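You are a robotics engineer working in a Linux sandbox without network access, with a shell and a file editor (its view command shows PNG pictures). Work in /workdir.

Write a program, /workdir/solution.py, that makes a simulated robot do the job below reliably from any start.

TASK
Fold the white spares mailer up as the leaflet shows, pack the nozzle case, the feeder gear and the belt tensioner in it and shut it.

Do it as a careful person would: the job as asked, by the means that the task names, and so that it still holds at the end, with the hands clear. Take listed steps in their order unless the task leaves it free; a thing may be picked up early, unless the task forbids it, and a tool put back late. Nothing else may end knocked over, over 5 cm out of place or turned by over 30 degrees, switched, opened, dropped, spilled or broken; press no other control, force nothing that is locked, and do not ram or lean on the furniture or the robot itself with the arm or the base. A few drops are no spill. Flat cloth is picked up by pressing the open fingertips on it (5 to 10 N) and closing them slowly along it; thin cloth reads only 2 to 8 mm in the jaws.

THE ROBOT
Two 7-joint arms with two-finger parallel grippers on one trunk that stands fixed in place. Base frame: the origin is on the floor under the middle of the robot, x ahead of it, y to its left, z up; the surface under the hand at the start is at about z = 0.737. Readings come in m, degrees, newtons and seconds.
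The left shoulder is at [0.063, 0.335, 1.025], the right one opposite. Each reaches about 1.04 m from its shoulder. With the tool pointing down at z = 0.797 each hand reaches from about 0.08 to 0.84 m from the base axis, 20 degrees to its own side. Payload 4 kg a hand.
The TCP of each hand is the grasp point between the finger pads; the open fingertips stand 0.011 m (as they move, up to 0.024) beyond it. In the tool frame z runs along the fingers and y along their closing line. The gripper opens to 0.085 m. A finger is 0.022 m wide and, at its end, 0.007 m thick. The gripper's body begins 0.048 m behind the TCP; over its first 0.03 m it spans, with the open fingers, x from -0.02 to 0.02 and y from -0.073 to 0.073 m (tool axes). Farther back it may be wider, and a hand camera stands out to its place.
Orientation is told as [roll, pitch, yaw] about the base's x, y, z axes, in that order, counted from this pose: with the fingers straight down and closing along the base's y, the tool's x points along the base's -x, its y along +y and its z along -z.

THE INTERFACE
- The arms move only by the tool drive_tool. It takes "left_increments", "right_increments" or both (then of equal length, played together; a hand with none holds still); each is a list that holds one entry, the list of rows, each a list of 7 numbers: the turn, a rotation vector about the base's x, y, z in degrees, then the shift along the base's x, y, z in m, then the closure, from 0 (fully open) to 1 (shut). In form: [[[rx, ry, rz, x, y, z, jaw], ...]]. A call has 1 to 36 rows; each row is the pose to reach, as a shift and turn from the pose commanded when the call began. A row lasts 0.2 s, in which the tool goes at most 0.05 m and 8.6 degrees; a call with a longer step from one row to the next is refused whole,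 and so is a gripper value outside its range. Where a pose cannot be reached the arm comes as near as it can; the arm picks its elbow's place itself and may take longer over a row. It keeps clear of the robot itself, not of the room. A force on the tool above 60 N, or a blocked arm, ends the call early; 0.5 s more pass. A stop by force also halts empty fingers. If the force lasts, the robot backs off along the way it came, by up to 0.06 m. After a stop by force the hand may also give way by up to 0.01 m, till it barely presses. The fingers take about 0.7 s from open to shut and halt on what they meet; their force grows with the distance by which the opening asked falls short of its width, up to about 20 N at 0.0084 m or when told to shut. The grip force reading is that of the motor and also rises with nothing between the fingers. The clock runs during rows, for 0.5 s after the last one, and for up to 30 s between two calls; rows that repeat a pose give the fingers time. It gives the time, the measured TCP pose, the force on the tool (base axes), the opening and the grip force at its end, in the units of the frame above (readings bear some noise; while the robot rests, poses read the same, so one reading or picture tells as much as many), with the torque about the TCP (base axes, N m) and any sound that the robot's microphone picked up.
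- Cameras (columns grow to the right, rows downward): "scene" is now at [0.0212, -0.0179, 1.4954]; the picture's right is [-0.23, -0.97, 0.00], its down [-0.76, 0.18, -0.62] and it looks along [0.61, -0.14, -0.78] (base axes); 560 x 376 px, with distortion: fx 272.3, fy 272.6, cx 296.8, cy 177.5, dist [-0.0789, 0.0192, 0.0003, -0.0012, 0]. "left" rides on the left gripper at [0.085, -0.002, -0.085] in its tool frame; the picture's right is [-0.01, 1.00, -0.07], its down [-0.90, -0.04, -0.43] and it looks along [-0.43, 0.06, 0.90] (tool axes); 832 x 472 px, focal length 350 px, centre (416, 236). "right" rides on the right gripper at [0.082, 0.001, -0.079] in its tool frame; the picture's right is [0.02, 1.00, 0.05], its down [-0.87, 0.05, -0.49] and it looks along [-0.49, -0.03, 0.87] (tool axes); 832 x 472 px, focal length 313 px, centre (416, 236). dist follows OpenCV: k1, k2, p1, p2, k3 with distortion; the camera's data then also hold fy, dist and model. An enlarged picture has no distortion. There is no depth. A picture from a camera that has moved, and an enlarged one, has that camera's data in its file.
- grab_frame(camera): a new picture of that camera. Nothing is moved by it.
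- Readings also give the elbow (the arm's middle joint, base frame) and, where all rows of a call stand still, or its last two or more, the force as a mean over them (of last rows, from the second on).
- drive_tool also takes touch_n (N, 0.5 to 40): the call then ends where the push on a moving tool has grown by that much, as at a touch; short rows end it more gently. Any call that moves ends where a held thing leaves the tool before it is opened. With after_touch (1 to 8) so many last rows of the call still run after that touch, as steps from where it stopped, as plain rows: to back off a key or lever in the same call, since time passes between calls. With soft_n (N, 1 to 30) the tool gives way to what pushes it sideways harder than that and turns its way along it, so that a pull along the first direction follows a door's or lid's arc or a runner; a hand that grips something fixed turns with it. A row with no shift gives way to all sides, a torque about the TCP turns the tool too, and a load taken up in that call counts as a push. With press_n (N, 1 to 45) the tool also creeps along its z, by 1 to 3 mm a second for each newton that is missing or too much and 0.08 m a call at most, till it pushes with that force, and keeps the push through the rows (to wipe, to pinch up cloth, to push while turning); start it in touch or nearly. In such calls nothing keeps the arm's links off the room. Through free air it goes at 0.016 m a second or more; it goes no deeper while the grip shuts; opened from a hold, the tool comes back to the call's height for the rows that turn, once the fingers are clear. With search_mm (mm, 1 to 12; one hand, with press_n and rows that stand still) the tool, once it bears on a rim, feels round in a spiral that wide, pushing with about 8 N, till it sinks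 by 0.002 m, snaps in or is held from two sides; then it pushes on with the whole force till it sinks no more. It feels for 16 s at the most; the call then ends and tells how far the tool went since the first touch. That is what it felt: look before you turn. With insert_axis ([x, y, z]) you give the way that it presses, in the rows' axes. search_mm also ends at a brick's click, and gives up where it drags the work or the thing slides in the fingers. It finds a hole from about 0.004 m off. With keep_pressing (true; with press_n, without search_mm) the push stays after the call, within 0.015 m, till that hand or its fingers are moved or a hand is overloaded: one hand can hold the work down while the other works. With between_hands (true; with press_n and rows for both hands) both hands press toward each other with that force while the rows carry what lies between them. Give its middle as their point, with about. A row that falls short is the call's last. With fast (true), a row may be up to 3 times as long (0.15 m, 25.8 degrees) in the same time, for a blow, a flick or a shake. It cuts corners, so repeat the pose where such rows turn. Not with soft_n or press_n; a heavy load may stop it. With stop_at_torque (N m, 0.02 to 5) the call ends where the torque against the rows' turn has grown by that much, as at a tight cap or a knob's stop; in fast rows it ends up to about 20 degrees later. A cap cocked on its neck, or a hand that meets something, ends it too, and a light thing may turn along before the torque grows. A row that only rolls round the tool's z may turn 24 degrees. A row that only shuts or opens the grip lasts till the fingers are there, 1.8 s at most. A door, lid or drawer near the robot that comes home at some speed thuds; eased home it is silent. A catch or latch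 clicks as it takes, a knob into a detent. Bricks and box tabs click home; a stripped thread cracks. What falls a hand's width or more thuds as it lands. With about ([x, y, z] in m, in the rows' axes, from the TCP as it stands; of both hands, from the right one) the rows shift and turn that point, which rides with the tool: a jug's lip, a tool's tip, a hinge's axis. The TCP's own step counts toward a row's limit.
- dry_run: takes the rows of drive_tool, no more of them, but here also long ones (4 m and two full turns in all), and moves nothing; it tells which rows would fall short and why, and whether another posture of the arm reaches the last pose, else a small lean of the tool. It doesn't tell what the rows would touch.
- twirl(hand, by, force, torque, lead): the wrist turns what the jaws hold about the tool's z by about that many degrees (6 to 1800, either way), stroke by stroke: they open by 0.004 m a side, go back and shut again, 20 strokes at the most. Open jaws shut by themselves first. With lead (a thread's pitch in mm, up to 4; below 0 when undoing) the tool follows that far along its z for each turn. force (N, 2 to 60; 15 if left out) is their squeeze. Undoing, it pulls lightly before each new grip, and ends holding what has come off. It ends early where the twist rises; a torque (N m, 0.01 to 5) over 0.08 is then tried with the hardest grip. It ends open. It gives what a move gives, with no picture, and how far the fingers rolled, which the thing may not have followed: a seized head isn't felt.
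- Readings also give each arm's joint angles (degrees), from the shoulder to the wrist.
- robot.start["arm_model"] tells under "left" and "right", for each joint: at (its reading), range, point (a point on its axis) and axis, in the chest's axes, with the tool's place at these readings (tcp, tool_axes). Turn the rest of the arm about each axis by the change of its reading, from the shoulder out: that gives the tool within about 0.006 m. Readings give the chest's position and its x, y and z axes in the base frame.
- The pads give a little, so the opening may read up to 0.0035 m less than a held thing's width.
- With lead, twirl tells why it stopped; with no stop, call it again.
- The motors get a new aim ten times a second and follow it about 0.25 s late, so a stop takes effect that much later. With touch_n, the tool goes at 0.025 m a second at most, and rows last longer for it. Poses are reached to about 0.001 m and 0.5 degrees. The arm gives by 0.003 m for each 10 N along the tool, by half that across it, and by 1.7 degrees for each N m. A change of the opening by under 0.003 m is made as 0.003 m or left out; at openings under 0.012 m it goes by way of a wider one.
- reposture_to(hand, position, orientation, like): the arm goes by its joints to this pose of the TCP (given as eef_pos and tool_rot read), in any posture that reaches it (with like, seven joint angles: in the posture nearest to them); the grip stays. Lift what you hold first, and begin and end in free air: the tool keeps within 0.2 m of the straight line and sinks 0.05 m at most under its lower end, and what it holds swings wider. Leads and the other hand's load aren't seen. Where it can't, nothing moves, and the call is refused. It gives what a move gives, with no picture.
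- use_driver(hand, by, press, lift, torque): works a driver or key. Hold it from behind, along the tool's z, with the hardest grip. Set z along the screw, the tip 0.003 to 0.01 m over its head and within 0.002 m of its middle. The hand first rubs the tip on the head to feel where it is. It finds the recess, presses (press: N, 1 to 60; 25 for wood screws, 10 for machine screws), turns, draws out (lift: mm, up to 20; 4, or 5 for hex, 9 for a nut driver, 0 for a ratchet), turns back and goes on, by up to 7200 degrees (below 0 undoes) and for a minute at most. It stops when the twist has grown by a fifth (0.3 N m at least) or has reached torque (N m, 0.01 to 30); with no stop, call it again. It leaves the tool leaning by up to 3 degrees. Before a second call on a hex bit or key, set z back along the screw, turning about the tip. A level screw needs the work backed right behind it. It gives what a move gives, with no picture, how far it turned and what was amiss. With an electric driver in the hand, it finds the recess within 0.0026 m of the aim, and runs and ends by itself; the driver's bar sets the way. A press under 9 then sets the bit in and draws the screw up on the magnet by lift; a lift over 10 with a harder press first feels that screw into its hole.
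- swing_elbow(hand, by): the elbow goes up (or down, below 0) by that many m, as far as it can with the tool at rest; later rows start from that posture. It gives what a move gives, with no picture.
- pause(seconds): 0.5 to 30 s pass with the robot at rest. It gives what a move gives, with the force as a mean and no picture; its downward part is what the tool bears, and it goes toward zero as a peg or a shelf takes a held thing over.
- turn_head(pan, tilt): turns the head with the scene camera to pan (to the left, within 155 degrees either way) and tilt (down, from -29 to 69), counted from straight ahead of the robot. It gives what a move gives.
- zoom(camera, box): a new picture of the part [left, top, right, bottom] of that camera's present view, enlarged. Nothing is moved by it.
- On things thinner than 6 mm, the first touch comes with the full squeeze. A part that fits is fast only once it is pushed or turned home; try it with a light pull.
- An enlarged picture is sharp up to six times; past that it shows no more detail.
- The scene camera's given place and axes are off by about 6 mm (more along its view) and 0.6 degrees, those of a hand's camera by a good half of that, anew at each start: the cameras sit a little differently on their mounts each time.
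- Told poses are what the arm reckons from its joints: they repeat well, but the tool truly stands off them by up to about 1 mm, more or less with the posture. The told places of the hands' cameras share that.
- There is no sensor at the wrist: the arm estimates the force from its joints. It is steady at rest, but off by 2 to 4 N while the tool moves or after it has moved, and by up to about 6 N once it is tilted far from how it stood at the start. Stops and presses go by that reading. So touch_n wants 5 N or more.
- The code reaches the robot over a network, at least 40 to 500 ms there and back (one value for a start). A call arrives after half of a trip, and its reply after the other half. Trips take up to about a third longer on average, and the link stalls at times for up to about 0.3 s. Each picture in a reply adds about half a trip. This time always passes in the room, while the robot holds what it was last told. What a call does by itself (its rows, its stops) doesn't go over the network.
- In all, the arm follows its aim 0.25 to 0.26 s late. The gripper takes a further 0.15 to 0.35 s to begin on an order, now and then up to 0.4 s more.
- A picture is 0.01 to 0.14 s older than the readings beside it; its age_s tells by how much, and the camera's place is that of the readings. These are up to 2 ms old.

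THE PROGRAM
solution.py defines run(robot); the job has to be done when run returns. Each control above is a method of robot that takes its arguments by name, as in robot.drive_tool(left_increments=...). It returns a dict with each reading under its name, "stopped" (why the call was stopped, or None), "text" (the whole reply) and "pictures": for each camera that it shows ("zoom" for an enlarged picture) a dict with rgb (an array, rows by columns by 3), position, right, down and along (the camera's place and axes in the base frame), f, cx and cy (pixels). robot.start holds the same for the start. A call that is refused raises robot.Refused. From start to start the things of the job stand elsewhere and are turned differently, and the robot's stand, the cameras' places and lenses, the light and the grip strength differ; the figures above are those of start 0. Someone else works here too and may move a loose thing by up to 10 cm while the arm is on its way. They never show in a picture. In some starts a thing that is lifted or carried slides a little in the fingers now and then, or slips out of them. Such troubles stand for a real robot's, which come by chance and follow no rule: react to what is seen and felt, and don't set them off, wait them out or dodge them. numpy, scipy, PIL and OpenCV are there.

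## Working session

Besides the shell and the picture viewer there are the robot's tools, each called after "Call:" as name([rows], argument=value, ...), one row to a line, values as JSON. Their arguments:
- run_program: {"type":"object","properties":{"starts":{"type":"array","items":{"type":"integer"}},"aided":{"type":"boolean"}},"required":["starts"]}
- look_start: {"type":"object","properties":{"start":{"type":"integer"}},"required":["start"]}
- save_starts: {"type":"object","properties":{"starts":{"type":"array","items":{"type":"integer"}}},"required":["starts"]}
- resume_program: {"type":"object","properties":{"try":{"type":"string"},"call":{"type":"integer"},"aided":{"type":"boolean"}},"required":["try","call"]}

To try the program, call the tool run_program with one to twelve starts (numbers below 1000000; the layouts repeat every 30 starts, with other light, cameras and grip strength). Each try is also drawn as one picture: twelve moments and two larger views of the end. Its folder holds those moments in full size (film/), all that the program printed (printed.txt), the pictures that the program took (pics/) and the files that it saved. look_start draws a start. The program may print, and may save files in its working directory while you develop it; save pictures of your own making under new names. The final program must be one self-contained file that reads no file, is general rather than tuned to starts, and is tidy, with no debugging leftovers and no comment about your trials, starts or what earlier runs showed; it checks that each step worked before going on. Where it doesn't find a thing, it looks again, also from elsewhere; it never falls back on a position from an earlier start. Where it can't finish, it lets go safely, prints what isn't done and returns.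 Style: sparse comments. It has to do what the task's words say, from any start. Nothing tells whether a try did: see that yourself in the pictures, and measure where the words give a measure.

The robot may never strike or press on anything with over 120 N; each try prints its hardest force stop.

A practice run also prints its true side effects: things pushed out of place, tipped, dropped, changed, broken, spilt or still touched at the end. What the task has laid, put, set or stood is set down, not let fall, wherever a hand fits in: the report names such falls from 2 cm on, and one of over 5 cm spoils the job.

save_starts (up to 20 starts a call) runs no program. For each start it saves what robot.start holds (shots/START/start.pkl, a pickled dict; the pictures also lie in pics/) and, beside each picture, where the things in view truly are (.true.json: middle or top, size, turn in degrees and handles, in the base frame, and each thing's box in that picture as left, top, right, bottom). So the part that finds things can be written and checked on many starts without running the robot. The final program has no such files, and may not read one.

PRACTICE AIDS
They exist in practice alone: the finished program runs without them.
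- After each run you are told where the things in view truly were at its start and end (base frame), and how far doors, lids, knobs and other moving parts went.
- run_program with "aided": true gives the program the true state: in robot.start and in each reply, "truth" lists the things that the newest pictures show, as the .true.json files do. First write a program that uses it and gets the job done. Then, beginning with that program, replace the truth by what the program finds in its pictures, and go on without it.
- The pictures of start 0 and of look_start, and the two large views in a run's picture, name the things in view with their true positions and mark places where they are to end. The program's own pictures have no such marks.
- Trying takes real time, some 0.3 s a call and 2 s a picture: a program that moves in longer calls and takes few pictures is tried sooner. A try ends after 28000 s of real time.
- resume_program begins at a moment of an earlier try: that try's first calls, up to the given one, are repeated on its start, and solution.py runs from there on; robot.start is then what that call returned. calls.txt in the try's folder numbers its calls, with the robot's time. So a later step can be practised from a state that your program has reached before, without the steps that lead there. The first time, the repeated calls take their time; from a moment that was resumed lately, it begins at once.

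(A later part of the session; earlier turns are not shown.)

```bash
cd /workdir && cat src/d_job.py
```

```text
# ---------------------------------------------------------------- planning

CORNER = np.array([145.0, 65.0, 0.0])  # where a fingertip fits between an ear and a side wall
WIDEST_SLANT = 70
PACKING_LEAN = 17
OVER_TRAY = [0, 0, 110, 0, -10, 270, 0]


def edge_at(edge, y):
    return edge.origin[0] - (y - edge.origin[1]) * np.tan(np.radians(edge.turn))


def overhanging_place(edge):
    """Where the blank lies square to the robot, with its front wall over the table's edge."""
    return Frame(edge_at(edge, 0) + 82 - 90 * abs(np.tan(np.radians(edge.turn))), 0, edge.origin[2])


def working_place(edge):
    x = max(edge_at(edge, 93) + 62, edge_at(edge, -93) + 62, edge_at(edge, 165) + 52, edge_at(edge, 0) + 80)
    return Frame(max(x, min(545, edge_at(edge, 0) + 120)), 0, edge.origin[2])


def plan_drag(blank, edge):
    """The corner for the right fingertip, the left one opposite, and the places the blank goes through."""
    goal, plans = overhanging_place(edge), []
    if abs(blank.origin[0] - goal.origin[0]) < 11 and abs(blank.origin[1]) < 20 and abs(wrap(blank.turn)) < 5:
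        return None

    def to_spare(frame, corner):
        return edge.from_base(frame.to_base([corner, -corner]))[:, 1].min() - 14

    for signs in itertools.product((1, -1), (1, -1), (0,)):
        corner, turn = CORNER * signs, wrap(blank.turn)
        slant = wrap(turn + np.degrees(np.arctan2(corner[1], corner[0])))
        if abs(slant) > WIDEST_SLANT + 4:
            continue
        way = [Frame(*blank.origin, turn)]
        for turn in np.linspace(turn, turn + np.clip(slant - turn, -WIDEST_SLANT, WIDEST_SLANT) - slant, 13):
            frame = Frame(np.interp(abs(turn), (0, 80), (goal.origin[0], edge_at(edge, 0) + 160)), *goal.origin[1:], turn)
            frame.origin[0] -= min(to_spare(frame, corner), to_spare(frame, corner * (1, -1, 0)) * (abs(turn) > 80), 0)
            way.append(frame)
        cost = abs(turn) + (way[-1].origin[0] - goal.origin[0]) / 10 - 20 * min(to_spare(blank, corner) + 6, 0)
        plans.append((cost + (slant / 45) ** 4, corner, way))
    return min(plans, key=lambda plan: plan[0])[1:]


def swept_points(blank, edge):
    """Points that the blank and the fingertips pass on the way to the table's edge."""
    points = np.vstack([MARKS[::6], [(170 * x, 85 * y, 0) for x in (-1, 1) for y in (-1, 1)]])
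    frames = [blank, working_place(edge)]
    for _ in range(4):
        way = (plan_drag(blank, edge) or (None, [blank, blank]))[1]
        frames += [Frame(*place, blank.turn) for place in np.linspace(way[0].origin, way[1].origin, 8)] + way
        blank = way[-1]
    return np.vstack([frame.to_base(points) for frame in frames])


# ---------------------------------------------------------------- fingertip poses for the folds

def under_front_wall(angle):
    (c, s), by = cs(angle), ramp(angle, 0, 30, 60, 90, 150)
    radius, off = by(66, 56, 52, 54, 57), by(16, 15, 12, 10, 6)
    return [55, -51.5 - radius * c - off * s, 1.5 + radius * s - off * c, 0, -by(34, 34, 34, 34, 32), 90, 0]


def behind_tuck(angle):
    (c, s), by = cs(angle), ramp(angle, 10, 30, 60, 95, 118)
    return [by(56, 56, 55, 54, 52), 51.5 + 192 * c + by(20, 20, 22, 19, 17) * s, 1.5 + 192 * s - by(22, 24, 22, 16, 12) * c,
            by(67, 69, 72, 68, 55), by(-22, -18, -5, 10, 16), by(160, 160, 165, 180, 180), 0]


def behind_lid(angle, radius=80):
    (c, s), by = cs(angle), ramp(angle, 118, 147)
    return touching([by(30, 20), 51.5 + radius * c, 1.5 + radius * s], [0, s, -c], by(40, 35), by(17, 0), 180)


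def at_front_ear(angle):
    c, s = cs(angle)
    return touching([90 + 33 * c, -51.5 + 33 * s, 28], [s, -c, 0], np.interp(angle, (90, 155), (25, 10)), -6, 270)


def at_back_ear(angle):
    (c, s), by = cs(angle), ramp(angle, 0, 45, 90, 120, 155)
    return touching([90 + 33 * c, by(52, 52, 54, 56, 57) - 33 * s, by(26, 24, 24, 24, 22)], [s, c, 0],
                    by(59, 56, 45, 30, 10), by(0, -10, -15, -17, -20), 270)


def beside(x, z, out, gap=0):
    """The pose that has the inner fingertip at this place by a side wall."""
    c, s = cs(out)
    return [x + gap / 2 * c, -8, z - gap / 2 * s, out, -3, 270, gap]


def under_side(angle):
    (c, s), radius = cs(angle), np.interp(angle, (10, 60), (129, 120))
    return beside(93 + radius * c + 10 * s, max(8, 1.5 + radius * s - 12 * c), np.interp(angle, (30, 90), (45, 30)))


def over_inner_wall(angle, out, gap, off=2):
    (c, s), (half_c, half_s) = cs(angle), cs(angle / 2)
    return beside(93 - 7 * half_s - 46 * s + off * c, 70.5 + 7 * half_c + 46 * c + off * s, out, gap)


def in_tray(x, y, z=11):
    return [x, np.clip(y, -19, 22), z, 0, -np.interp(y, (-13, 22), (5, PACKING_LEAN))]


def round_tuck(angle, gap=0):
    c, s = cs(angle - 4)
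    return [52, 63 - 40 * s, 168.6 + 40 * c, 90, 0, angle - 4, gap]


def behind_wing(angle):
    c, s = cs(angle)
    return [82.3 + 42 * c + 4 * s, 85 - 42 * s + 8 * c, 118, 70, 0, 180, 70]


def on_lid(angle, along, out=0):
    c, s = cs(angle)
    return np.array([50.3 - along * s + out * c, 70.5 + along * c + out * s])


def over_tuck(angle, gap):
    (c, s), lean = cs(angle), np.interp(angle, (25, 85), (13, 3))
    front = on_lid(0, 98.5) + (10 * max(c, 0) - 43 * s, 43 * c + 2 * s)
    return [0, *(front + np.array(cs(lean)) * gap / 2), 0, -lean, 0, gap]


def astride_lid(lid, tuck):
    """One fingertip on the lid, the other on the tuck flap."""
    c, s = cs(lid + tuck)
    front = on_lid(lid, 98.5) + (-43 * s - 1.5 * c, 43 * c - 1.5 * s)
    rear = on_lid(lid, np.interp(lid, (0, 60), (84, 53)), -1.5)
    y, z = rear - front
    return [0, *(front + rear) / 2, 0, -np.degrees(np.arctan2(z, y)), 0, np.hypot(y, z)]


def pressing_lid(angle, back=0):
    c, s = cs(back)
    return [0, *(on_lid(angle, 53, -1.5) + (-37.5 * c, 37.5 * s)), 0, back, 0, 75]


def above(pose):
    return [*pose[:2], 110, *pose[3:]]


def sweep(pose, start, end, step=10):
    return [pose(angle) for angle in np.linspace(start, end, int(abs(end - start) / step) + 2)]


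# ---------------------------------------------------------------- the job

class Job:
    def __init__(self, robot):
        self.robot, self.hands = robot, Hands(robot, Frame(620, 0, 737))
        self.eyes = Eyes(robot, self.hands)
        self.go, self.wait, self.state = self.hands.go, self.hands.wait, self.eyes.state
        self.spares, self.holder = {}, None

    def steps(self):
        return [("find the mailer", self.survey),
                ("make room", self.make_room),
                ("bring the blank to the table's edge", self.square_up),
                ("fold up the front wall", self.fold_front),
                ("fold up the back wall", self.fold_back),
                ("fold in the right ears", lambda: self.fold_ears(RIGHT)),
                ("fold in the left ears", lambda: self.fold_ears(LEFT)),
                ("lock the left side wall", lambda: self.fold_side(LEFT)),
                ("lock the right side wall", lambda: self.fold_side(RIGHT)),
                ("pack the spares", self.pack),
                ("fold the tuck flap", self.fold_tuck),
                ("fold in the right wing", lambda: self.fold_wing(RIGHT)),
                ("fold in the left wing", lambda: self.fold_wing(LEFT)),
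                ("shut the lid", self.shut)]

    def look(self, *hands, **expected):
        """Looks with the scene camera and these hands' cameras; gives the angles of the creases named."""
        self.state.update(expected)
        self.eyes.look(*expected, hands=hands)
        return [self.state[name] for name in expected]

    def both(self, *points, step=35):
        self.hands.move({h: points for h in NAME}, step)

    def square_frame(self):
        self.hands.frame = Frame(560, 0, self.state["z"])

    def stand_back(self):
        self.square_frame()
        self.both(dict(z=150), [450, -270, 220, 0, 0, 90, 0], step=45)
        for h in NAME:
            self.hands.unwind(h)

    def park(self, h, camera):
        pose = self.hands.pose(h)
        self.go(h, dict(z=max(pose[2], 110)), [250, -40, 170, 15, 0, np.clip(camera, 0, 250), 0])
        self.hands.unwind(h)

    # ------------------------------------------------------------ getting ready

    def survey(self):
        for h in NAME:
            self.hands.reposture(h, [450, -330, 240, 0, 0, 90])
        self.both(dict(gap=0))
        for tilt in (50, 56, 44):
            self.hands.note(self.robot.turn_head(pan=0, tilt=tilt))
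            if self.eyes.find_blank(300):
                self.feel_table()
                if self.eyes.calibrate(self.views_of_blank()):
                    return
                self.stand_back()
        raise Trouble("the flat blank can't be made out")

    def feel_table(self):
        self.hands.frame = Frame(*self.eyes.mailer().origin)
        h = RIGHT if self.state["y"] < 0 else LEFT
        self.go(h, [0, -15, 150, 0, -15, 0], z=22)
        self.state["z"] += self.hands.feel_down(h, -20) - 2 * HALF_CARD - 1
        self.go(h, z=120)

    def views_of_blank(self):
        self.hands.frame = Frame(min(self.state["x"], 630), self.state["y"] * 0.7, self.state["z"])
        views = []
        for pose in ([130, -100, 150, 0, 0, 240], [130, 50, 170, 0, 0, 120], [200, -20, 170, 0, 0, 10]):
            self.both(pose)
            views += [self.eyes.view(NAME[h]) for h in NAME]
        self.stand_back()
        return [*views, self.eyes.whole_mailer()]

    def find_spares(self, names):
        self.stand_back()
        view = self.eyes.close_up(self.eyes.edge.to_base([(x, y, 0) for x in (-560, 560) for y in (0, 420)]))
        found = {name: self.eyes.spare(name, view) for name in names}
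        for x, h in itertools.product((380, 200), NAME):
            if not all(found.values()):
                self.go(h, [x, 100, 300, 0, 0, 90])
                view = self.eyes.view(NAME[h])
                found = {name: spare or self.eyes.spare(name, view) for name, spare in found.items()}
                self.stand_back()
        if not all(found.values()):
            raise Trouble("can't find the " + " or the ".join(name for name in names if not found[name]))
        self.spares.update(found)

    def grip_for(self, name, for_packing):
        """The cost of the best grip on a spare, its hand and its pose."""
        spare, frame, grips = self.spares[name], self.hands.frame, []
        x, y, _ = frame.from_base(spare.origin)
        h = RIGHT if x > 0 else LEFT
        turns = range(0, 360, 30 if name == "feeder gear" else 180 if for_packing else 90)
        for turn, lean in itertools.product(turns, (PACKING_LEAN,) if for_packing else (0, 12, -12, 22, -22, 32, -32)):
            width = spare.length if turn % 180 else spare.width
            (c, s), gap = cs(spare.turn - frame.turn + turn), min(width + 26, 85)
            pose = mirrored([x, y, 3 + 11 * cs(abs(lean))[1], lean * c, lean * s, spare.turn - frame.turn + turn, gap], h)
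            pose[5] = wrap(pose[5], -56)
            fingers = Frame(*spare.origin, spare.turn + turn).to_base(
                [(u, side * (gap / 2 + v), 0) for u in (-11, 0, 11) for v in (0, 15) for side in (-1, 1)])
            room = min((abs(other.from_base(fingers)[:, :2]) - (other.length / 2, other.width / 2)).max(1).min()
                       for other in self.spares.values() if other is not spare)
            if -40 < pose[5] < 275:
                grips.append((abs(lean) + width / 2 + abs(pose[5] - 150) / 40 + 10 * max(4 - room, 0), h, pose))
        for cost, h, pose in sorted(grips, key=lambda grip: grip[0]):
            if self.hands.reaches(h, pose) and self.hands.reaches(h, above(pose)):
                return cost, h, pose
        return None

    def pick(self, name, for_packing):
        """Takes a spare and gives the hand and its pose, or None if it got nothing."""
        h, settled = None, False
        for _ in range(4):
            grip = self.grip_for(name, for_packing)
            if grip is None or h == -grip[1]:
                return None
            _, h, pose = grip
            self.go(h, above(pose), step=45)
            if settled:
                break
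            before = self.spares[name]
            if not self.sight(h, name):
                return None
            settled = np.linalg.norm(self.spares[name].origin - before.origin) < 15
        else:
            return None
        self.go(h, z=32)
        if self.hands.move({h: [pose]}, step=5, touch_n=14):
            self.hands.grasp(h)
            if self.holds_spare(h):
                return h, pose
        self.go(h, dict(gap=pose[6]), z=110)
        return None

    def holds_spare(self, h):
        return self.hands.width(h) > 10

    def set_down(self, h, z):
        self.go(h, z=z + 24)
        self.hands.move({h: [dict(z=z)]}, step=3, touch_n=9)
        self.go(h, gap=min(self.hands.width(h) + 7, 85))
        self.go(h, z=45)

    def in_the_way(self, place, swept):
        return abs(place[1]) < 330 or np.linalg.norm(swept[:, :2] - place[:2], axis=1).min() < 55

    def set_aside(self, name, swept):
        taken = self.pick(name, False)
        if not taken:
            return
        (h, pose), edge = taken, self.eyes.edge
        others = [spare.origin for other, spare in self.spares.items() if other != name]

        def cost(spot):
            crowded = np.interp(np.linalg.norm(others - spot, axis=1).min(), (0, 85, 115), (9000, 240, 0))
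            swept_over = max(68 - np.linalg.norm(swept[:, :2] - spot[:2], axis=1).min(), 0)
            far_out = max(abs(edge.from_base(spot)[0]) - 540, 0) + max(spot[0] - 720, 0) / 5
            return np.hypot(spot[0] - 600, 2 * (abs(spot[1]) - 345)) + crowded + 30 * (swept_over + far_out)

        spots = [np.array([edge_at(edge, y) + depth, y, edge.origin[2]])
                 for y in -h * np.arange(345, 540, 15) for depth in range(65, 330, 15)]
        x, y, _ = self.hands.frame.from_base(min(spots, key=cost))
        self.go(h, dict(z=40), [h * x, y])
        self.set_down(h, pose[2] + 0.5)

    def make_room(self):
        for _ in range(8):
            self.find_spares(SPARES)
            self.look()
            self.square_frame()
            swept = swept_points(self.eyes.mailer(), self.eyes.edge)
            names = [name for name in SPARES if self.in_the_way(self.spares[name].origin, swept)]
            if not names:
                return
            self.set_aside(min(names, key=lambda name: (self.grip_for(name, False) or [np.inf])[0]), swept)
        raise Trouble("the spares can't be got out of the way")

    def in_corner(self, h, frame, corner, z):
        """The pose with the shut fingertips at this corner of the blank, leaning as reach demands."""
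        place = frame.to_base(h * corner)
        toward = (self.hands.arms[h].points[0] - place) * (1, 1, 0)
        lean = np.degrees(np.arcsin(np.clip((np.linalg.norm(toward) - 700) / 334, 0, 1))) * unit(toward) @ frame.axes
        camera = 90 * np.sign(corner[0])
        lowest = (SHUT_FINGERS @ attitude(*lean[:2], camera).T)[:, 2].min()
< truncated lines 343-359 >
...lf.hands.move({h: [self.in_corner(h, way[0], wide, z) for z in (10, 4, -1)]
                             + [self.in_corner(h, frame, corner, -1.5) for frame in way] for h in NAME}, step=15)
            self.hands.move({h: [self.in_corner(h, way[-1], wide, z) for z in (3, 50)] for h in NAME})
            self.eyes.expect_at(way[-1])
            self.look()
        raise Trouble("the blank doesn't come to the table's edge")

    # ------------------------------------------------------------ holding the mailer

    def hold(self, h, x=52):
        """Pinches the front wall with this hand."""
        if self.holder == h:
            return
        self.let_go()
        for _ in range(3):
            self.go(h, [x + 10, -57, 110, 8, 0, 0, 56])
            self.look(h)
            self.go(h, [x, -51.5 - 40 * cs(self.state["front wall"])[0], 80], dict(z=34), y=-51.5)
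            if 1 < self.hands.grasp(h) < 6:
                self.holder, self.state["front wall"] = h, 90
                self.look()
                return
            self.go(h, gap=56)
        raise Trouble("the front wall isn't between the fingers")

    def let_go(self, camera=250):
        h, self.holder = self.holder, None
        if h:
            self.go(h, gap=50)
            self.park(h, camera)

    def press(self, h, *way):
        self.go(h, *way, z=20)
        self.go(h, z=-8, step=8)

    # ------------------------------------------------------------ the tray

    def fold_front(self):
        self.hands.move({RIGHT: [[130, -110, 70, 0, -10, 90, 0]], LEFT: [[35, 15, 60, 0, 8, 90, 85]]})
        for overbend in (150, 155, 160):
            self.look(LEFT)
            self.press(LEFT, [35, 15])
            below = under_front_wall(0)
            self.go(RIGHT, [55, -138, 25, *below[3:]], dict(z=below[2] - 8), dict(y=below[1]))
            self.go(RIGHT, *sweep(under_front_wall, 0, overbend, 8))
            self.wait(6)
            self.go(RIGHT, *sweep(under_front_wall, overbend, 50, 13), [55, -105, 90], [150, -105, 110, 0, -10])
            self.go(LEFT, z=100)
            if self.look(LEFT, **{"front wall": 82})[0] > 72:
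                self.go(RIGHT, [220, -80, 150, 0, 0])
                self.hands.unwind(RIGHT)
                return
        raise Trouble("the front wall doesn't stay up")

    def get_under_lid(self):
        """Tilts the blank by its front wall, and lays it down again with its tuck flap on the right hand."""
        self.park(RIGHT, 160)
        self.hold(LEFT, 35)
        grip, self.hands.frame = self.hands.pose(LEFT), working_place(self.eyes.edge)
        self.go(LEFT, dict(z=38), [*grip[:2], 38, *grip[3:]], step=12)
        self.go(RIGHT, [220, 160, 120, 60, -20, 160], [190, 218, 26, 67, -22, 160])
        self.go(LEFT, z=136, out=28, step=15)
        self.go(RIGHT, behind_tuck(14))
        self.go(LEFT, z=36, out=9, step=15)
        self.go(LEFT, gap=50)
        self.holder = None
        self.press(LEFT, dict(z=110), [15, -30, 110, 0, -17, 270, 85], [15, 4, 30])
        self.eyes.expect_at(self.hands.frame)
        self.state["front wall"] = 82

    def fold_back(self):
        for _ in range(3):
            self.get_under_lid()
            self.go(RIGHT, *sweep(behind_tuck, 14, 95), step=20)
            self.wait(2)
            self.go(RIGHT, *sweep(behind_tuck, 95, 34, 20), x=150, y=205)
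            self.go(LEFT, dict(z=110, y=-30), [175, -10, 110, 20, 0, 90, 70], [175, 0, 80, 22, 0, 0])
            if self.look(LEFT, **{"back wall": 41})[0] > 25:
                break
        else:
            raise Trouble("the back wall doesn't come up")
        for overbend in (150, 155, 160):
            self.press(LEFT, [160, 0, 30])
            self.go(RIGHT, *sweep(behind_tuck, self.state["back wall"] - 4, 118), step=25)
            self.go(RIGHT, behind_lid(119, 180), behind_lid(120), step=20)
            self.go(RIGHT, *sweep(behind_lid, 120, overbend), step=6)
            self.wait(5)
            self.go(RIGHT, behind_lid(135), behind_lid(120), behind_lid(119, 180), step=20)
            self.go(RIGHT, *sweep(behind_tuck, 118, 65), x=190)
            self.go(LEFT, dict(z=30), [175, -10, 110])
            if self.look(LEFT, **{"back wall": 82, "right wing": 4})[0] > 74:
                return self.park(RIGHT, 250)
        raise Trouble("the back wall doesn't stay up")

    def fold_ears(self, h):
        self.hold(-h)
        for name, at_ear, way in (("back ear", at_back_ear, ([175, 0, 40, 59, 0, 270, 0], [175, 82, 27])),
                                  ("front ear", at_front_ear, ([150, -85, 110, 25, -6, 270, 0],))):
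            for overbend in (160, 166, 172):
                self.go(h, *way, *sweep(at_ear, -15, overbend, 8))
                self.wait(5)
                self.go(h, *sweep(at_ear, overbend, 65, 20), dict(x=170, z=60), [200, 0, 110, 25, 0])
                if self.look(h, -h, **{f"{NAME[h]} {name}": 88})[0] > 80:
                    break
            else:
                raise Trouble(f"the {NAME[h]} {name} doesn't stay in")

    def right_back_wall(self, h):
        for overbend in (106, 114, 120):
            if self.state["back wall"] < 80:
                start = self.state["back wall"] - 10
                self.go(h, [190, 0, 120, 40, 0, 250, 0], [190, *behind_tuck(start)[1:]], behind_tuck(start))
                self.go(h, *sweep(behind_tuck, start, overbend), step=15)
                self.wait(1)
                self.go(h, *sweep(behind_tuck, overbend, 72), step=15)
                self.go(h, dict(x=190), [200, 0, 120, 40, 0, 250])
                self.look(**{"back wall": 82})

    def fold_side(self, h):
        self.hold(-h)
        self.right_back_wall(h)
        grip = self.hands.pose(-h)
        self.go(h, beside(265, 60, 45), beside(265, 8, 45))
        self.go(-h, grip + (5, 0, 14, 9, 0, 0, 0), step=5)
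        self.go(h, beside(222, 8, 45))
        self.go(-h, grip, step=5)
        self.go(h, *sweep(under_side, 10, 90), step=12)
        self.go(h, over_inner_wall(15, 25, 0, 9))
        self.go(h, over_inner_wall(15, 25, 75, 9), step=6)
        self.go(h, *(over_inner_wall(angle, 21, 75, 9 - angle / 16) for angle in range(28, 101, 12)), step=8)
        self.go(h, *(over_inner_wall(*point) for point in
                     ((105, 14, 56), (120, 9, 50), (135, 5, 42), (150, 2, 34), (165, 0, 23))), step=3)
        self.go(h, [86.5, 22, 27, 0, -33, 270, 18], step=3)
        self.hands.clicked = False
        for depth in (3, -2, -6):  # the palm bears on the wall's top and drives the tab into its slot
            self.go(h, x=88, z=13, gap=18, step=2)
            self.go(h, dict(x=89, gap=13), dict(x=89.5, gap=0), gap=0)
            self.go(h, z=depth + 4, step=1.5)
            self.go(h, dict(gap=16), z=depth, step=1)
            if self.hands.clicked:
                break
        self.go(h, dict(gap=30), x=94, out=-5, step=1)
        self.go(h, dict(z=40), z=100, y=-20)
        self.state.update({f"{NAME[h]} {name}": 90 for name in ("top", "inner")})
        if not self.hands.clicked or self.look(h, **{NAME[h] + " outer": 90})[0] < 80:
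            raise Trouble(f"the {NAME[h]} side wall hasn't locked")
        self.park(h, 0)

    # ------------------------------------------------------------ packing

    def lies_at(self, name):
        """A spare's place in the mailer's frame, and its extent from side to side."""
        spare, frame = self.spares[name], self.eyes.mailer()
        c, s = np.abs(cs(spare.turn - frame.turn))
        extent = spare.length + 3 if name == "feeder gear" else c * spare.length + s * spare.width
        return *frame.from_base(spare.origin)[:2], extent

    def sight(self, h, name):
        spare = self.eyes.spare(name, self.eyes.view(NAME[h]))
        self.spares[name] = spare or self.spares[name]
        return spare

    def is_packed(self, name):
        x, y, _ = self.lies_at(name)
        return abs(x) < 85 and abs(y) < 50

    def drag_clear(self, h, name):
        """Draws a spare that lies close by a side wall out into the open."""
        x, y, _ = self.lies_at(name)
        self.go(h, [260, y, 110, 28, -4, 0, 85], dict(z=45), x=abs(x) + 30)
        self.sight(h, name)
        x, y, _ = self.lies_at(name)
        x = max(abs(x) - 3, 109)
        self.go(h, [x + 12, y, 35])
        if self.hands.move({h: [[x, y, 10]]}, step=3, touch_n=12):
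            self.hands.grasp(h)
            self.go(h, [260, -15, 12], step=12)
        self.go(h, gap=85)
        self.go(h, x=260, z=80)

    def stow(self, name, x, y):
        """Sets a spare down in the tray; gives its place and width if it stayed in the fingers till then."""
        taken, placed = self.pick(name, True), None
        if not taken:
            return None
        h, pose = taken
        self.go(h, dict(z=40), [250, -18, 40, 0, -PACKING_LEAN, 270])
        if not self.holds_spare(h):
            return None
        self.look()
        self.go(h, dict(z=95), dict(x=h * x), y=y)
        if self.holds_spare(h):
            placed = x, y, self.hands.width(h)
            self.set_down(h, pose[2] + 3.5)
        self.go(h, OVER_TRAY)
        self.sight(h, name)
        return placed

    def push_aside(self, h, x, y, width, limit):
        """Pushes a spare in the tray toward the nearer side wall, till its far side is at the limit."""
        outward = h * np.sign(x)
        start, end = outward * (abs(x) - width / 2 - 9), outward * (limit - width - 12.5)
        entry = (start - 6 * outward, y) if y < 15 else (0, -19)
        self.go(h, in_tray(*entry, 45))
        if self.hands.move({h: [in_tray(*entry)]}, step=4, touch_n=12):
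            self.go(h, in_tray(start, entry[1]), in_tray(start, y), in_tray(end, y), step=8)
        self.go(h, x=0, z=50)

    def put_in(self, name, place, limit=0):
        """Gets a spare into the tray, and gives the side on which it ends."""
        for _ in range(6):
            self.find_spares([name])
            self.look()
            x, placed = self.lies_at(name)[0], None
            h = RIGHT if x > 0 else LEFT
            if self.is_packed(name):
                self.go(h, [250, *OVER_TRAY[1:]], OVER_TRAY)
                self.sight(h, name)
            elif abs(x) < 215:
                self.drag_clear(h, name)
            elif self.grip_for(name, True):
                placed = self.stow(name, *place)
            else:
                self.set_aside(name, Shape(self.state).marks)
            x, y, width = placed or self.lies_at(name)
            if self.is_packed(name) and abs(x) + width / 2 < limit - 6:
                self.push_aside(h, x, y, width, limit)
            if self.hands.pose(h)[0] < 100:
                self.park(h, 135)
                self.look()
                if self.is_packed(name):
                    return np.sign(x)
        raise Trouble(f"the {name} isn't in the mailer")

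    def pack(self):
        """The spares lie side by side, clear of where the lid's wings and its tuck flap come down."""
        self.let_go(135)
        side = self.put_in("nozzle case", (-15, -4), 69)
        self.put_in("feeder gear", (-15 * side, 23), 74)
        self.put_in("belt tensioner", (-3 * side, -3))

    # ------------------------------------------------------------ the lid

    def fold_tuck(self):
        self.hold(LEFT)
        for overbend in (112, 120):
            self.go(RIGHT, [250, 20, 200, 50, 0, 0, 60], [160, 68, 208, 90, 0, -4], x=52)
            self.go(RIGHT, round_tuck(0), round_tuck(0))
            self.go(RIGHT, *sweep(round_tuck, 0, overbend, 8))
            self.wait(1)
            self.go(RIGHT, *sweep(round_tuck, overbend, 62, 16))
            self.go(RIGHT, gap=40)
            self.go(RIGHT, dict(x=200), [215, 20, 170, 60, 0, 180, 85])
            if self.look(RIGHT, tuck=58)[0] > 30:
                return
        raise Trouble("the tuck flap isn't bent")

    def fold_wing(self, h):
        self.hold(-h, 52 if h == RIGHT else 25)
        for gap in (15, 10, 6):
            self.go(h, [200, 60, 160, 70, 0, 180, 70], [170, 130, 118], x=124)
            self.go(h, *sweep(behind_wing, 0, 90, 16), step=12)
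            self.go(h, dict(x=72, y=35, gap=52), dict(x=50, y=36, gap=44), step=4)
            self.go(h, y=57.5 - gap / 2, gap=gap, step=2)
            self.wait(5)
            self.go(h, y=36, gap=44, step=4)
            self.go(h, dict(x=75, gap=52), dict(x=150), step=10)
            self.park(h, 0)
            self.state["back wall"] = 88
            if self.look(h, **{NAME[h] + " wing": 94})[0] > 89:
                return
        raise Trouble(f"the {NAME[h]} wing doesn't stay in")

    def steer_tuck_in(self):
        self.go(RIGHT, [150, -60, 240, 10, -10, 0, 70], [0, 70, 250, 10, -16], over_tuck(25, 70))
        self.go(RIGHT, over_tuck(45, 70), over_tuck(65, 70), over_tuck(85, 64), astride_lid(5, 106), step=6)
        self.go(RIGHT, *(astride_lid(*angles) for angles in
                         ((12, 104), (20, 104), (30, 107), (40, 112), (48, 115), (54, 115), (61, 114))), step=3)
        self.go(RIGHT, pressing_lid(62, -8), step=2)
        self.state.update({"tuck": 90, "left wing": 92, "right wing": 92})

    def shut(self):
        self.let_go(0)
        self.look(LEFT, RIGHT)
        for attempt in range(3):
            self.go(LEFT, [130, -10, 110, 20, 0, 0, 56], [97, -4, 85])
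            self.go(LEFT, z=61 - 2 * attempt, step=4)
            if attempt:
                self.go(RIGHT, [0, -35, 130, 0, 0, 0, 75], pressing_lid(62))
            else:
                self.steer_tuck_in()
            self.go(RIGHT, *sweep(pressing_lid, 70, 91, 6), step=3)
            self.wait(3)
            self.go(RIGHT, z=110, step=8)
            self.go(RIGHT, [30, -85, 100, 0, -10, 0, 0], z=54)
            self.go(RIGHT, y=-62, step=3)  # the tuck flap has pushed the front wall outward
            self.go(RIGHT, y=-85)
            self.go(LEFT, z=110)
            for h in NAME:
                self.park(h, 90)
            pushed = self.hands.frame.to_base([30, 0, 0])
            if self.look(LEFT, RIGHT, lid=90)[0] > 86 and self.hands.frame.from_base(pushed)[1] > -4:
                return
        raise Trouble("the mailer doesn't shut tight")

    def give_up(self):
        for h in NAME:
            try:
                pose = self.hands.pose(h)
                self.go(h, gap=max(pose[6], 30))
                self.go(h, z=max(pose[2], 260), step=15)
            except (Trouble, self.robot.Refused):
                print(f"The {NAME[h]} hand could not be drawn back.")


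def work(job):
    steps = job.steps()
    for i, (_, step) in enumerate(steps):
        try:
            step()
        except (Trouble, job.robot.Refused) as trouble:
            job.give_up()
            print(f"Stopped: {trouble}. Not done: " + "; ".join(name for name, _ in steps[i:]) + ".")
            return
    print("The mailer is folded, packed and shut.")


def run(robot):
    work(Job(robot))
```

```bash
cd /workdir && cat src/b_move.py
```

```text
# ---------------------------------------------------------------- arms and hands

DOWNWARD = np.diag([-1.0, 1.0, -1.0])
POSE = ("x", "y", "z", "out", "back", "camera", "gap")
SHUT_FINGERS = np.array([(x, s * y, z) for x in (-11, 11) for s in (-1, 1)
                         for y, z in ((5, 0), (12.5, -7), (12.5, -22))])


def tip_length(gap):
    """How far the fingertips stand beyond the TCP at this opening."""
    return np.sqrt(57.15 ** 2 - (gap / 2 - 5.48) ** 2) - 32.89


def attitude(out, back, camera):
    return rotation([-back, out, 0]) @ rotation(UP * (camera - 180)) @ DOWNWARD


def mirrored(pose, h):
    pose = np.array(pose, float)
    if h == LEFT:
        pose[[0, 3, 5]] = -pose[0], -pose[3], 180 - pose[5]
    return pose


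def touching(point, normal, *lean):
    """The pose in which shut fingers lie against a card that has this middle point and normal."""
    normal = np.array(normal, float)
    stand_off = HALF_CARD - (SHUT_FINGERS @ attitude(*lean).T @ normal).min()
    return [*(point + normal * stand_off), *lean, 0]


class Arm:
    def __init__(self, start, h):
        model = start["arm_model"][NAME[h]]
        chest, origin = np.array(start["chest axes"]), np.array(start["chest position"])
        self.zero, self.limits = np.array(model["at"]), np.array(model["range"])
        self.points = (model["point"] @ chest + origin) * 1000
        self.axes = unit(model["axis"]) @ chest
        self.tcp = (model["tcp"] @ chest + origin) * 1000
        self.tool = (model["tool_axes"] @ chest).T

    def forward(self, joints):
        turn, shift, points, axes = np.eye(3), np.zeros(3), [], []
        steps = rotation(self.axes * (joints - self.zero)[:, None])
        for point, axis, step in zip(self.points, self.axes, steps):
            points.append(turn @ point + shift)
            axes.append(turn @ axis)
            turn, shift = turn @ step, shift + turn @ (point - step @ point)
        return turn @ self.tcp + shift, turn @ self.tool, np.array(points), np.array(axes)

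    def posture(self, tcp, tool):
        """Elbow-up joint angles for a pose, and whether they reach it with room to spare."""
        rest, weight = np.array([0, 40, 0, 75, 0, 60, 0.0]), np.array([0, .06, .3, .06, .15, .15, .03])
        joints, wrist = rest.copy(), tcp - 310 * tool[:, 2] - self.points[0]
        joints[0] = np.degrees(np.arctan2(wrist[1], wrist[0])) * self.axes[0, 2]
        _, turn, _, axes = self.forward(joints)
        joints[6] = np.degrees(np.arctan2(np.cross(turn[:, 0], tool[:, 0]) @ axes[6], turn[:, 0] @ tool[:, 0]))
        for i in range(50):
            place, turn, points, axes = self.forward(joints)
            error = np.r_[tcp - place, 300 * np.radians(rotvec(tool @ turn.T))]
            jacobian = np.vstack([np.cross(axes, place - points).T, 300 * axes.T])
            inverse = jacobian.T @ np.linalg.inv(jacobian @ jacobian.T + 100 * np.eye(6))
            step = np.degrees(inverse @ error)
            if i < 42:
                step += (np.eye(7) - inverse @ jacobian) @ (weight * (rest - joints))
            joints = np.clip(wrap(joints + step * 15 / max(15, abs(step).max())), *self.limits.T)
        return joints, np.linalg.norm(error) < 1 and joints[3] > 25 and abs(joints[6]) < 160


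class Hands:
    """Moves the hands through poses given in a frame on the table.

    A pose is the place of the fingertips, the hand's lean outward and backward, the side that its
    camera faces (0 outward, 90 away from the robot) and the gap. The left hand's are mirrored in x.
    """

    def __init__(self, robot, frame):
        self.robot, self.frame, self.now = robot, frame, dict(robot.start)
        self.arms = {h: Arm(robot.start, h) for h in NAME}
        self.aim = {h: self.measured(h) for h in NAME}
        self.gap = {h: min(85, self.width(h)) for h in NAME}
        self.offset = {h: np.zeros(3) for h in NAME}
        self.clicked = False

    def note(self, reply):
        self.now.update(reply)
        self.clicked |= "click" in str(reply.get("heard"))
        return reply

    def measured(self, h):
        turn = Rotation.from_euler("xyz", self.now[NAME[h] + "_tool_rot"], degrees=True)
        return np.array(self.now[NAME[h] + "_eef_pos"]) * 1000, turn.as_matrix() @ DOWNWARD

    def width(self, h):
        return self.now[NAME[h] + "_width"] * 1000

    def joints(self, h):
        return np.array(self.now[NAME[h] + "_joint angles"])

    def tool_pose(self, h, pose, frame=None):
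        pose, frame = mirrored(pose, h), frame or self.frame
        tool = frame.axes @ attitude(*pose[3:6])
        return frame.to_base(pose[:3]) - self.offset[h] - tool[:, 2] * tip_length(pose[6]), tool

    def pose(self, h, tool_pose=None):
        tcp, tool = tool_pose or self.aim[h]
        tip = self.frame.from_base(tcp + self.offset[h] + tool[:, 2] * tip_length(self.gap[h]))
        tool = self.frame.axes.T @ tool
        out, back = unit(-tool[:2, 2]) * np.degrees(np.arccos(np.clip(-tool[2, 2], -1, 1)))
        side = rotation([back, -out, 0]) @ tool[:, 0]
        pose = mirrored([*tip, out, back, np.degrees(np.arctan2(side[1], side[0])), self.gap[h]], h)
        pose[5] = wrap(pose[5], -56)
        return pose

    def reaches(self, h, pose):
        return self.arms[h].posture(*self.tool_pose(h, pose))[1]

    def rows(self, ways, step):
        """Fills in rows between way points: whole poses, their first values, or dicts of changes."""
        rows = {h: [self.pose(h)] for h in ways}
        for points in zip(*ways.values()):
            goals, count = {}, 1
            for h, point in zip(ways, points):
                changes = point if isinstance(point, dict) else dict(zip(POSE, point))
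                goals[h] = np.array([changes.get(key, old) for key, old in zip(POSE, rows[h][-1])])
                d = goals[h] - rows[h][-1]
                count = max(count, np.linalg.norm(d[:3]) / step, (np.hypot(*d[3:5]) + abs(d[5])) / 8)
            for h in ways:
                rows[h].extend(np.linspace(rows[h][-1], goals[h], int(np.ceil(count)) + 1)[1:])
        return {h: poses[1:] for h, poses in rows.items()}

    def move(self, ways, step=35, **options):
        rows = self.rows(ways, step)
        while any(rows.values()):
            increments = {}
            for h, poses in rows.items():
                (start, facing), listed = self.aim[h], []
                for pose in poses[:36]:
                    tcp, tool = self.aim[h] = self.tool_pose(h, pose)
                    self.gap[h] = float(np.clip(pose[6], 0, 85))
                    listed.append(np.r_[rotvec(tool @ facing.T), (tcp - start) / 1000, 1 - self.gap[h] / 85].tolist())
                increments[NAME[h] + "_increments"] = [listed]
            reply = self.note(self.robot.drive_tool(**increments, **options))
            stopped, done = reply["stopped"] or ("out of reach" if "out of reach" in reply["text"] else ""), 36
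            if stopped:
                self.aim.update({h: self.measured(h) for h in ways})
                if "as was asked" in stopped:
                    return False
                if "left the tool" not in stopped:
                    raise Trouble("a move ended early: " + stopped)
                told = reply["text"].partition("stopped in row ")[2].split()
                done = int(told[0]) - 1 if told else 0
            rows = {h: poses[done:] for h, poses in rows.items()}
        return True

    def go(self, h, *points, step=35, **changes):
        self.move({h: [*points, changes] if changes else points}, step)

    def wait(self, seconds):
        self.note(self.robot.pause(seconds=seconds))

    def grasp(self, h):
        """Shuts the fingers and gives the width at which they come to rest."""
        self.go(h, *[dict(gap=0)] * 5)
        return self.width(h)

    def feel_down(self, h, lowest):
        """Lowers the hand till it touches, and gives the height of its fingertips."""
        if self.move({h: [dict(z=lowest)]}, step=1.2, touch_n=7):
            raise Trouble("felt nothing where the table should be")
        self.wait(0.5)
        return self.pose(h, self.measured(h))[2]

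    def reposture(self, h, pose):
        tcp, tool = self.tool_pose(h, [*pose[:6], self.gap[h]])
        angles = Rotation.from_matrix(tool @ DOWNWARD).as_euler("xyz", degrees=True)
        self.note(self.robot.reposture_to(hand=NAME[h], position=(tcp / 1000).tolist(), orientation=angles.tolist(),
                                          like=self.arms[h].posture(tcp, tool)[0].tolist()))
        self.aim[h] = tcp, tool

    def unwind(self, h):
        """In free air: restores the usual posture where the wrist has flipped."""
        joints = self.joints(h)
        if abs(joints[2]) > 60 or abs(joints[4]) > 80 or joints[5] < 0:
            self.reposture(h, self.pose(h))
        elif np.linalg.norm(self.measured(h)[0] - self.aim[h][0]) > 1.5:
            self.aim[h] = self.measured(h)

    def bodies(self):
        """Balls (x, y, z, radius) that cover both arms."""
        balls = []
        for h in NAME:
            points = self.arms[h].forward(self.joints(h))[2]
            (tcp, tool), half = self.measured(h), self.width(h) / 2
            chain = [points[1], points[3], points[5], tcp - 125 * tool[:, 2]]
            balls += [[*p, 58] for a, b in zip(chain, chain[1:]) for p in np.linspace(a, b, 9)]
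            parts = [(80, 0, -100, 36), (50, 0, -150, 50), (-42, 0, -100, 28), (0, 0, -75, 45)]
            for s in (-1, 1):
                parts += [(0, s * 50, -55, 30), (0, s * (half + 15), -18, 22), (0, s * (half + 5), 8, 17)]
            balls += [[*(tcp + tool @ part[:3]), part[3]] for part in parts]
        return np.array(balls)
```

```bash
cd /workdir && sed -n 1,70p src/a_geom.py; grep -n "Spare\|length" src/c_see.py; sed -n 336,362p src/d_job.py
```

```text
"""Fold the spares mailer, pack the three spares in it and shut it.

Lengths are in mm and angles in degrees. In the mailer's frame the origin lies on the table under
the middle of its floor, x runs to its right side wall and y to its lid.
"""
import itertools

import cv2
import numpy as np
from scipy.spatial.transform import Rotation

RIGHT, LEFT = 1, -1
NAME = {RIGHT: "right", LEFT: "left"}
UP = np.array([0.0, 0.0, 1.0])


class Trouble(Exception):
    """A step did not go as planned."""


def cs(angle):
    return np.cos(np.radians(angle)), np.sin(np.radians(angle))


def wrap(angle, low=-180):
    return (angle - low) % 360 + low


def unit(v):
    v = np.asarray(v, float)
    return v / np.maximum(np.linalg.norm(v, axis=-1, keepdims=True), 1e-9)


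def rotation(vector):
    return Rotation.from_rotvec(np.radians(vector)).as_matrix()


def rotvec(matrix):
    return np.degrees(Rotation.from_matrix(matrix).as_rotvec())


def ramp(x, *knots):
    """Gives a function that interpolates, at x, the values that it is handed for the knots."""
    return lambda *values: np.interp(x, knots, values)


class Frame:
    """A frame on the table; unturned, its y points away from the robot."""

    def __init__(self, x, y, z, turn=0.0):
        self.origin, self.turn = np.array([x, y, z], float), turn
        self.axes = rotation(UP * (turn - 90))

    def to_base(self, p):
        return np.asarray(p, float) @ self.axes.T + self.origin

    def from_base(self, p):
        return (np.asarray(p, float) - self.origin) @ self.axes


# ---------------------------------------------------------------- the mailer's cut

HALF_CARD = 1.5
PLACE = ("x", "y", "z", "turn")


def rectangle(x0, x1, y0, y1):
    return [(x0, y0), (x1, y0), (x1, y1), (x0, y1)]


160:class Spare(Frame):
161:    """Where a spare lies, with x along its length."""
163:    def __init__(self, middle, turn, length, width):
165:        self.length, self.width = length, width
193:        spare = Spare([*middle, level], angle + (90 if sides[0] > sides[1] else 0), max(sides), min(sides))
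197:            spare = Spare(spare.to_base([toward, 0, 0]), spare.turn, spare.length + 14, spare.width)
    def in_corner(self, h, frame, corner, z):
        """The pose with the shut fingertips at this corner of the blank, leaning as reach demands."""
        place = frame.to_base(h * corner)
        toward = (self.hands.arms[h].points[0] - place) * (1, 1, 0)
        lean = np.degrees(np.arcsin(np.clip((np.linalg.norm(toward) - 700) / 334, 0, 1))) * unit(toward) @ frame.axes
        camera = 90 * np.sign(corner[0])
        lowest = (SHUT_FINGERS @ attitude(*lean[:2], camera).T)[:, 2].min()
        pose = mirrored([*(h * corner[:2]), z - lowest, *lean[:2], camera, 0], h)
        return self.hands.pose(h, self.hands.tool_pose(h, pose, frame))

    def square_up(self):
        for _ in range(7):
            plan = plan_drag(self.eyes.mailer(), self.eyes.edge)
            if plan is None:
                return
            corner, way = plan
            wide = corner * (1.05, 1.08, 0)
            self.square_frame()
            self.hands.move({h: [self.in_corner(h, way[0], wide, 50)] for h in NAME})
            self.look()
            self.square_frame()
            if np.linalg.norm(self.eyes.mailer().to_base(corner) - way[0].to_base(corner)) > 3:
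                continue
            self.hands.move({h: [self.in_corner(h, way[0], wide, z) for z in (10, 4, -1)]
                             + [self.in_corner(h, frame, corner, -1.5) for frame in way] for h in NAME}, step=15)
            self.hands.move({h: [self.in_corner(h, way[-1], wide, z) for z in (3, 50)] for h in NAME})
            self.eyes.expect_at(way[-1])
```

```bash
cd /workdir && cat dev/g2.py | head -60; echo ------; cat dev/g3.py | head -60; echo -----; cat dev/wrap.py
```

```text
import sys; sys.path.insert(0,'/workdir/dev')
import geo
exec(open('/workdir/dev/off.py').read()); exec(open('/workdir/src/d_job.py').read())
def clr(A,pose,h=1,only=None,n=3):
    v=mirrored(pose,h); c=geo.clear(A,v[:3],attitude(*v[3:6]),v[6]); seen=set(); L=[]
    for d,g,p in c:
        if p not in seen and (not only or p in only): seen.add(p); L.append('%s/%s %.0f'%(g,p,d))
    return ', '.join(L[:n])
_r=Rb(); _r.start=pickle.load(open('/workdir/shots/9/start.pkl','rb'))
def J(pose,x,h=1):
    H=Hands(_r,Frame(x,0,742)); q,ok=H.arms[h].posture(*H.tool_pose(h,pose)); return q[3:].round().astype(int).tolist()
------
exec(open('/workdir/dev/g2.py').read())
def dist(A,p,n): 
    v=mirrored(p,1); Q=attitude(*v[3:6]); R,t=geo.poses(A)[n]; S=(geo.SMP[n]@R.T+t-geo.tcp(v[:3],Q,v[6]))@Q
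    return min(((S@E[:,:3].T+E[:,3]).max(1).min()-1.5,g) for g,(P,E,_) in geo.grip(v[6]).items())
def tab(p):
    Q=attitude(*p[3:6]); return min((P@Q.T+geo.tcp(p[:3],Q,p[6]))[:,2].min() for P,E,_ in geo.grip(p[6]).values())
def rest(p,n,w):
    A={k:0 for k in geo.PAN}; A['lid']=6; A['rlw']=w
    for b in range(70,-1,-1):
        A['bw']=b; d,g=dist(A,p,n)
        if d<0: return b,g
    return -1,''
def ev(p): return 'tuck%d wing10:%d%s wing14:%d tab%.0f'%(rest(p,'tuck',0)[0],*rest(p,'rlw',10),rest(p,'rlw',14)[0],tab(p))
-----


# ================================================================ dev wrapper
import pickle, base64, traceback, time
np.set_printoptions(suppress=True, linewidth=200, precision=1)
TN = {'front wall': 'front wall', 'back wall': 'back wall', 'lid': 'lid', 'tuck flap': 'tuck'}
for _s in ('left', 'right'):
    for _a, _b in (('front ear',) * 2, ('back ear',) * 2, ('outer wall', 'outer'), ('wall top', 'top'), ('inner wall', 'inner'), ('lid wing', 'wing')):
        TN[_s + ' ' + _a] = _s + ' ' + _b
def ab(n): return ''.join(w[0] for w in n.split())
class Spy:
    def __init__(s, robot):
        s.r = robot; s.Refused = robot.Refused; s.start = dict(robot.start); s.T = {}; s.seen = []; s.n = 0; s.t = 0; s.log = open('trace.txt', 'w'); s.job = None; s.fmax = 0
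        s.note(robot.start)
    def note(s, r):
        s.t = r.get('time_s', s.t)
        if r.get('truth') is None: return
        s.seen = [t['name'].replace('white spares mailer', '').strip() for t in r['truth']]
        for n, t in zip(s.seen, r['truth']): s.T[n] = dict(t, at=s.t)
    def __getattr__(s, name):
        def call(**kw):
            r = getattr(s.r, name)(**kw); s.note(r)
            if name in ('zoom', 'grab_frame'): s.n += 1; return r
            H = s.job.hands; keep = H.now; H.now = {**keep, **r}; o = 't%.0f %s' % (s.t, name[:5]); f = lambda v: ','.join('%.0f' % x for x in v)
            fr = [x for x in traceback.extract_stack() if x.name not in ('call', 'move', 'go', 'wait', 'both', 'press', 'park', 'note')][-1]; o += ' %s:%d' % (fr.name, fr.lineno)
            for h in NAME:
                F = np.array(r[NAME[h] + '_contact_force']) @ H.frame.axes; s.fmax = max(s.fmax, np.linalg.norm(F))
                if NAME[h] + '_increments' in kw or kw.get('hand') == NAME[h] or np.linalg.norm(F) > 9:
                    o += ' %s %s w%.0f F%s J%s' % (NAME[h][0].upper(), f(H.pose(h, H.measured(h))[:3]), H.width(h), f(F), f(H.joints(h)[3:]))
            H.now = keep
            if '' in s.T:
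                m = s.T['']; o += ' | %s y%.0f t%d ' % (f(H.frame.from_base(np.array(m['centre']) * 1000)), wrap(m['yaw'] + 90 - H.frame.turn), m['tilt'])
                old = s.__dict__.setdefault('old', {})
                for n in sorted(s.seen):
                    if n in TN and abs(s.T[n]['now'] - old.get(n, 0)) > 1.4: old[n] = s.T[n]['now']; o += ' %s=%.0f' % (ab(TN[n]), old[n])
            if r.get('heard'): o += ' HEARD ' + str(r['heard'])
            if r.get('stopped'): o += ' STOP ' + r['stopped'][:70]
            if 'out of reach' in r['text']: o += ' ' + str([x for x in r['text'].split('\n') if 'out of reach' in x])[:300]
            print(o, file=s.log, flush=True)
            return r
        return call
def run(robot):
    spy = Spy(robot); ck = pickle.loads(base64.b64decode(CKPT)) if CKPT else None
    if ck: spy.start = {**ck['start'], **spy.start}
    job = spy.job = Job(spy); E = job.eyes; H = job.hands; st = E.state; recs = []; views = []
    start = {k: spy.start[k] for k in ('arm_model', 'chest axes', 'chest position')}
    init = View.__init__
    def vinit(v, camera, picture, bodies, state):
        init(v, camera, picture, bodies, state); v.n = spy.n - 1; views.append(dict(n=v.n, camera=camera, bodies=bodies, state=dict(state), T=dict(spy.T), t=spy.t))
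    View.__init__ = vinit
    def truth():
        if '' not in spy.T: return None
        m = spy.T['']; t = dict(x=m['centre'][0] * 1000, y=m['centre'][1] * 1000, turn=wrap(m['yaw'] + 90))
        t.update({TN[n]: spy.T[n]['now'] for n in TN if n in spy.T and spy.T[n]['at'] > spy.t - 6}); return t
    def report(tag, V, ok):
        t = truth(); o = '%s t%.0f #%d %s %d/%d' % (tag, spy.t, len(recs) - 1, 'ok' if ok else 'BAD', *agreement(st, V))
        if t:
            o += ' err %.1f,%.1f,%.1f' % (st['x'] - t['x'], st['y'] - t['y'], wrap(st['turn'] - t['turn']))
            o += ''.join(' %s=%.0f(%.0f)' % (ab(n), st[n], t[n]) for n in PANELS if n in t and (abs(st[n] - t[n]) > 3 or n in recs[-1]['doubtful']))
            if USE_TRUTH: st.update({k: v for k, v in t.items() if abs(st[k] - v) > (2 if k in PANELS else 1.3)})
        else: o += ' at %.0f,%.0f,%.1f' % (st['x'], st['y'], st['turn']) + ''.join(' %s=%.0f' % (ab(n), st[n]) for n in recs[-1]['doubtful'])
        print(o, file=spy.log, flush=True); return ok or bool(t and USE_TRUTH)
    follow, cal, spare = E.follow, E.calibrate, E.spare
    def f2(V, doubtful):
        recs.append(dict(kind='follow', views=[v.n for v in V], doubtful=doubtful, before=dict(st), truth=truth(), t=spy.t)); return report('  look', V, follow(V, doubtful))
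    def c2(V):
        recs.append(dict(kind='cal', views=[v.n for v in V], doubtful=(), before=dict(st), truth=truth(), t=spy.t)); ok = cal(V); report('  cal', V, ok)
        print('  z %.1f' % st['z'], spy.T.get('', {}).get('foot_top_z'), ok and 'edge %.0f %.1f' % (edge_at(E.edge, 0), E.edge.turn), file=spy.log); return ok
    def s2(name, v):
        s = spare(name, v); o = '  spare %s %s#%d ' % (name, v.camera, v.n)
        if s: o += '%s %.0f %.0fx%.0f' % (s.origin[:2], s.turn, s.length, s.width)
        if s and name in spy.T: t = spy.T[name]; o += ' err %s %.0f' % ((s.origin - np.array(t['centre']) * 1000)[:2], wrap(2 * (s.turn - 90 - t['yaw'])) / 2)
        print(o, file=spy.log, flush=True); return s
    E.follow, E.calibrate, E.spare = f2, c2, s2
    first = 0
    if ck:
        first = ck['step']; st.update(ck['state']); E.whites = ck['whites']; E.edge = ck['edge'] and Frame(*ck['edge']); H.frame = Frame(*ck['frame']); H.aim, H.gap = ck['aim'], ck['gap']
        job.holder = ck['holder']; job.spares = {n: Spare(*v) for n, v in ck['spares'].items()}; E.view('scene')
        H.offset = {h: np.array([st[NAME[h], 6], st[NAME[h], 7], 0]) for h in NAME}
        if E.edge: n = np.array(cs(E.edge.turn)); E.edge = Frame(*n * (E.edge.origin[:2] @ n), E.edge.origin[2], E.edge.turn)
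    if PATCH: exec(PATCH, {**globals(), **locals()})
    steps = job.steps()
    def wrapped(i, name, step):
        def f():
            fr = lambda f: f and (*map(float, f.origin), float(f.turn))
            pickle.dump(dict(step=i, t=H.now['time_s'], start=start, state=st, whites=E.whites, edge=fr(E.edge), frame=fr(H.frame), aim=H.aim, gap=H.gap, holder=job.holder,
                             spares={n: (s.origin, s.turn, s.length, s.width) for n, s in job.spares.items()}), open('ck%02d.pkl' % i, 'ab'))
            print('== %d %s' % (i, name), file=spy.log, flush=True)
            try: step()
            except Exception as e: print('!! ' + repr(e)[:300], file=spy.log, flush=True); print('step', i, 't%.0f' % spy.t, repr(e)[:120]); raise
        return name, f
    job.steps = lambda: [wrapped(i, *s) for i, s in enumerate(steps) if first <= i <= LAST]
    try: work(job)
    except Exception: print(traceback.format_exc()[-700:])
    pickle.dump(dict(recs=recs, views=views), open('looks.pkl', 'wb')); View.__init__ = init
    print('t%.0f Fmax %.0f' % (spy.t, spy.fmax))
```

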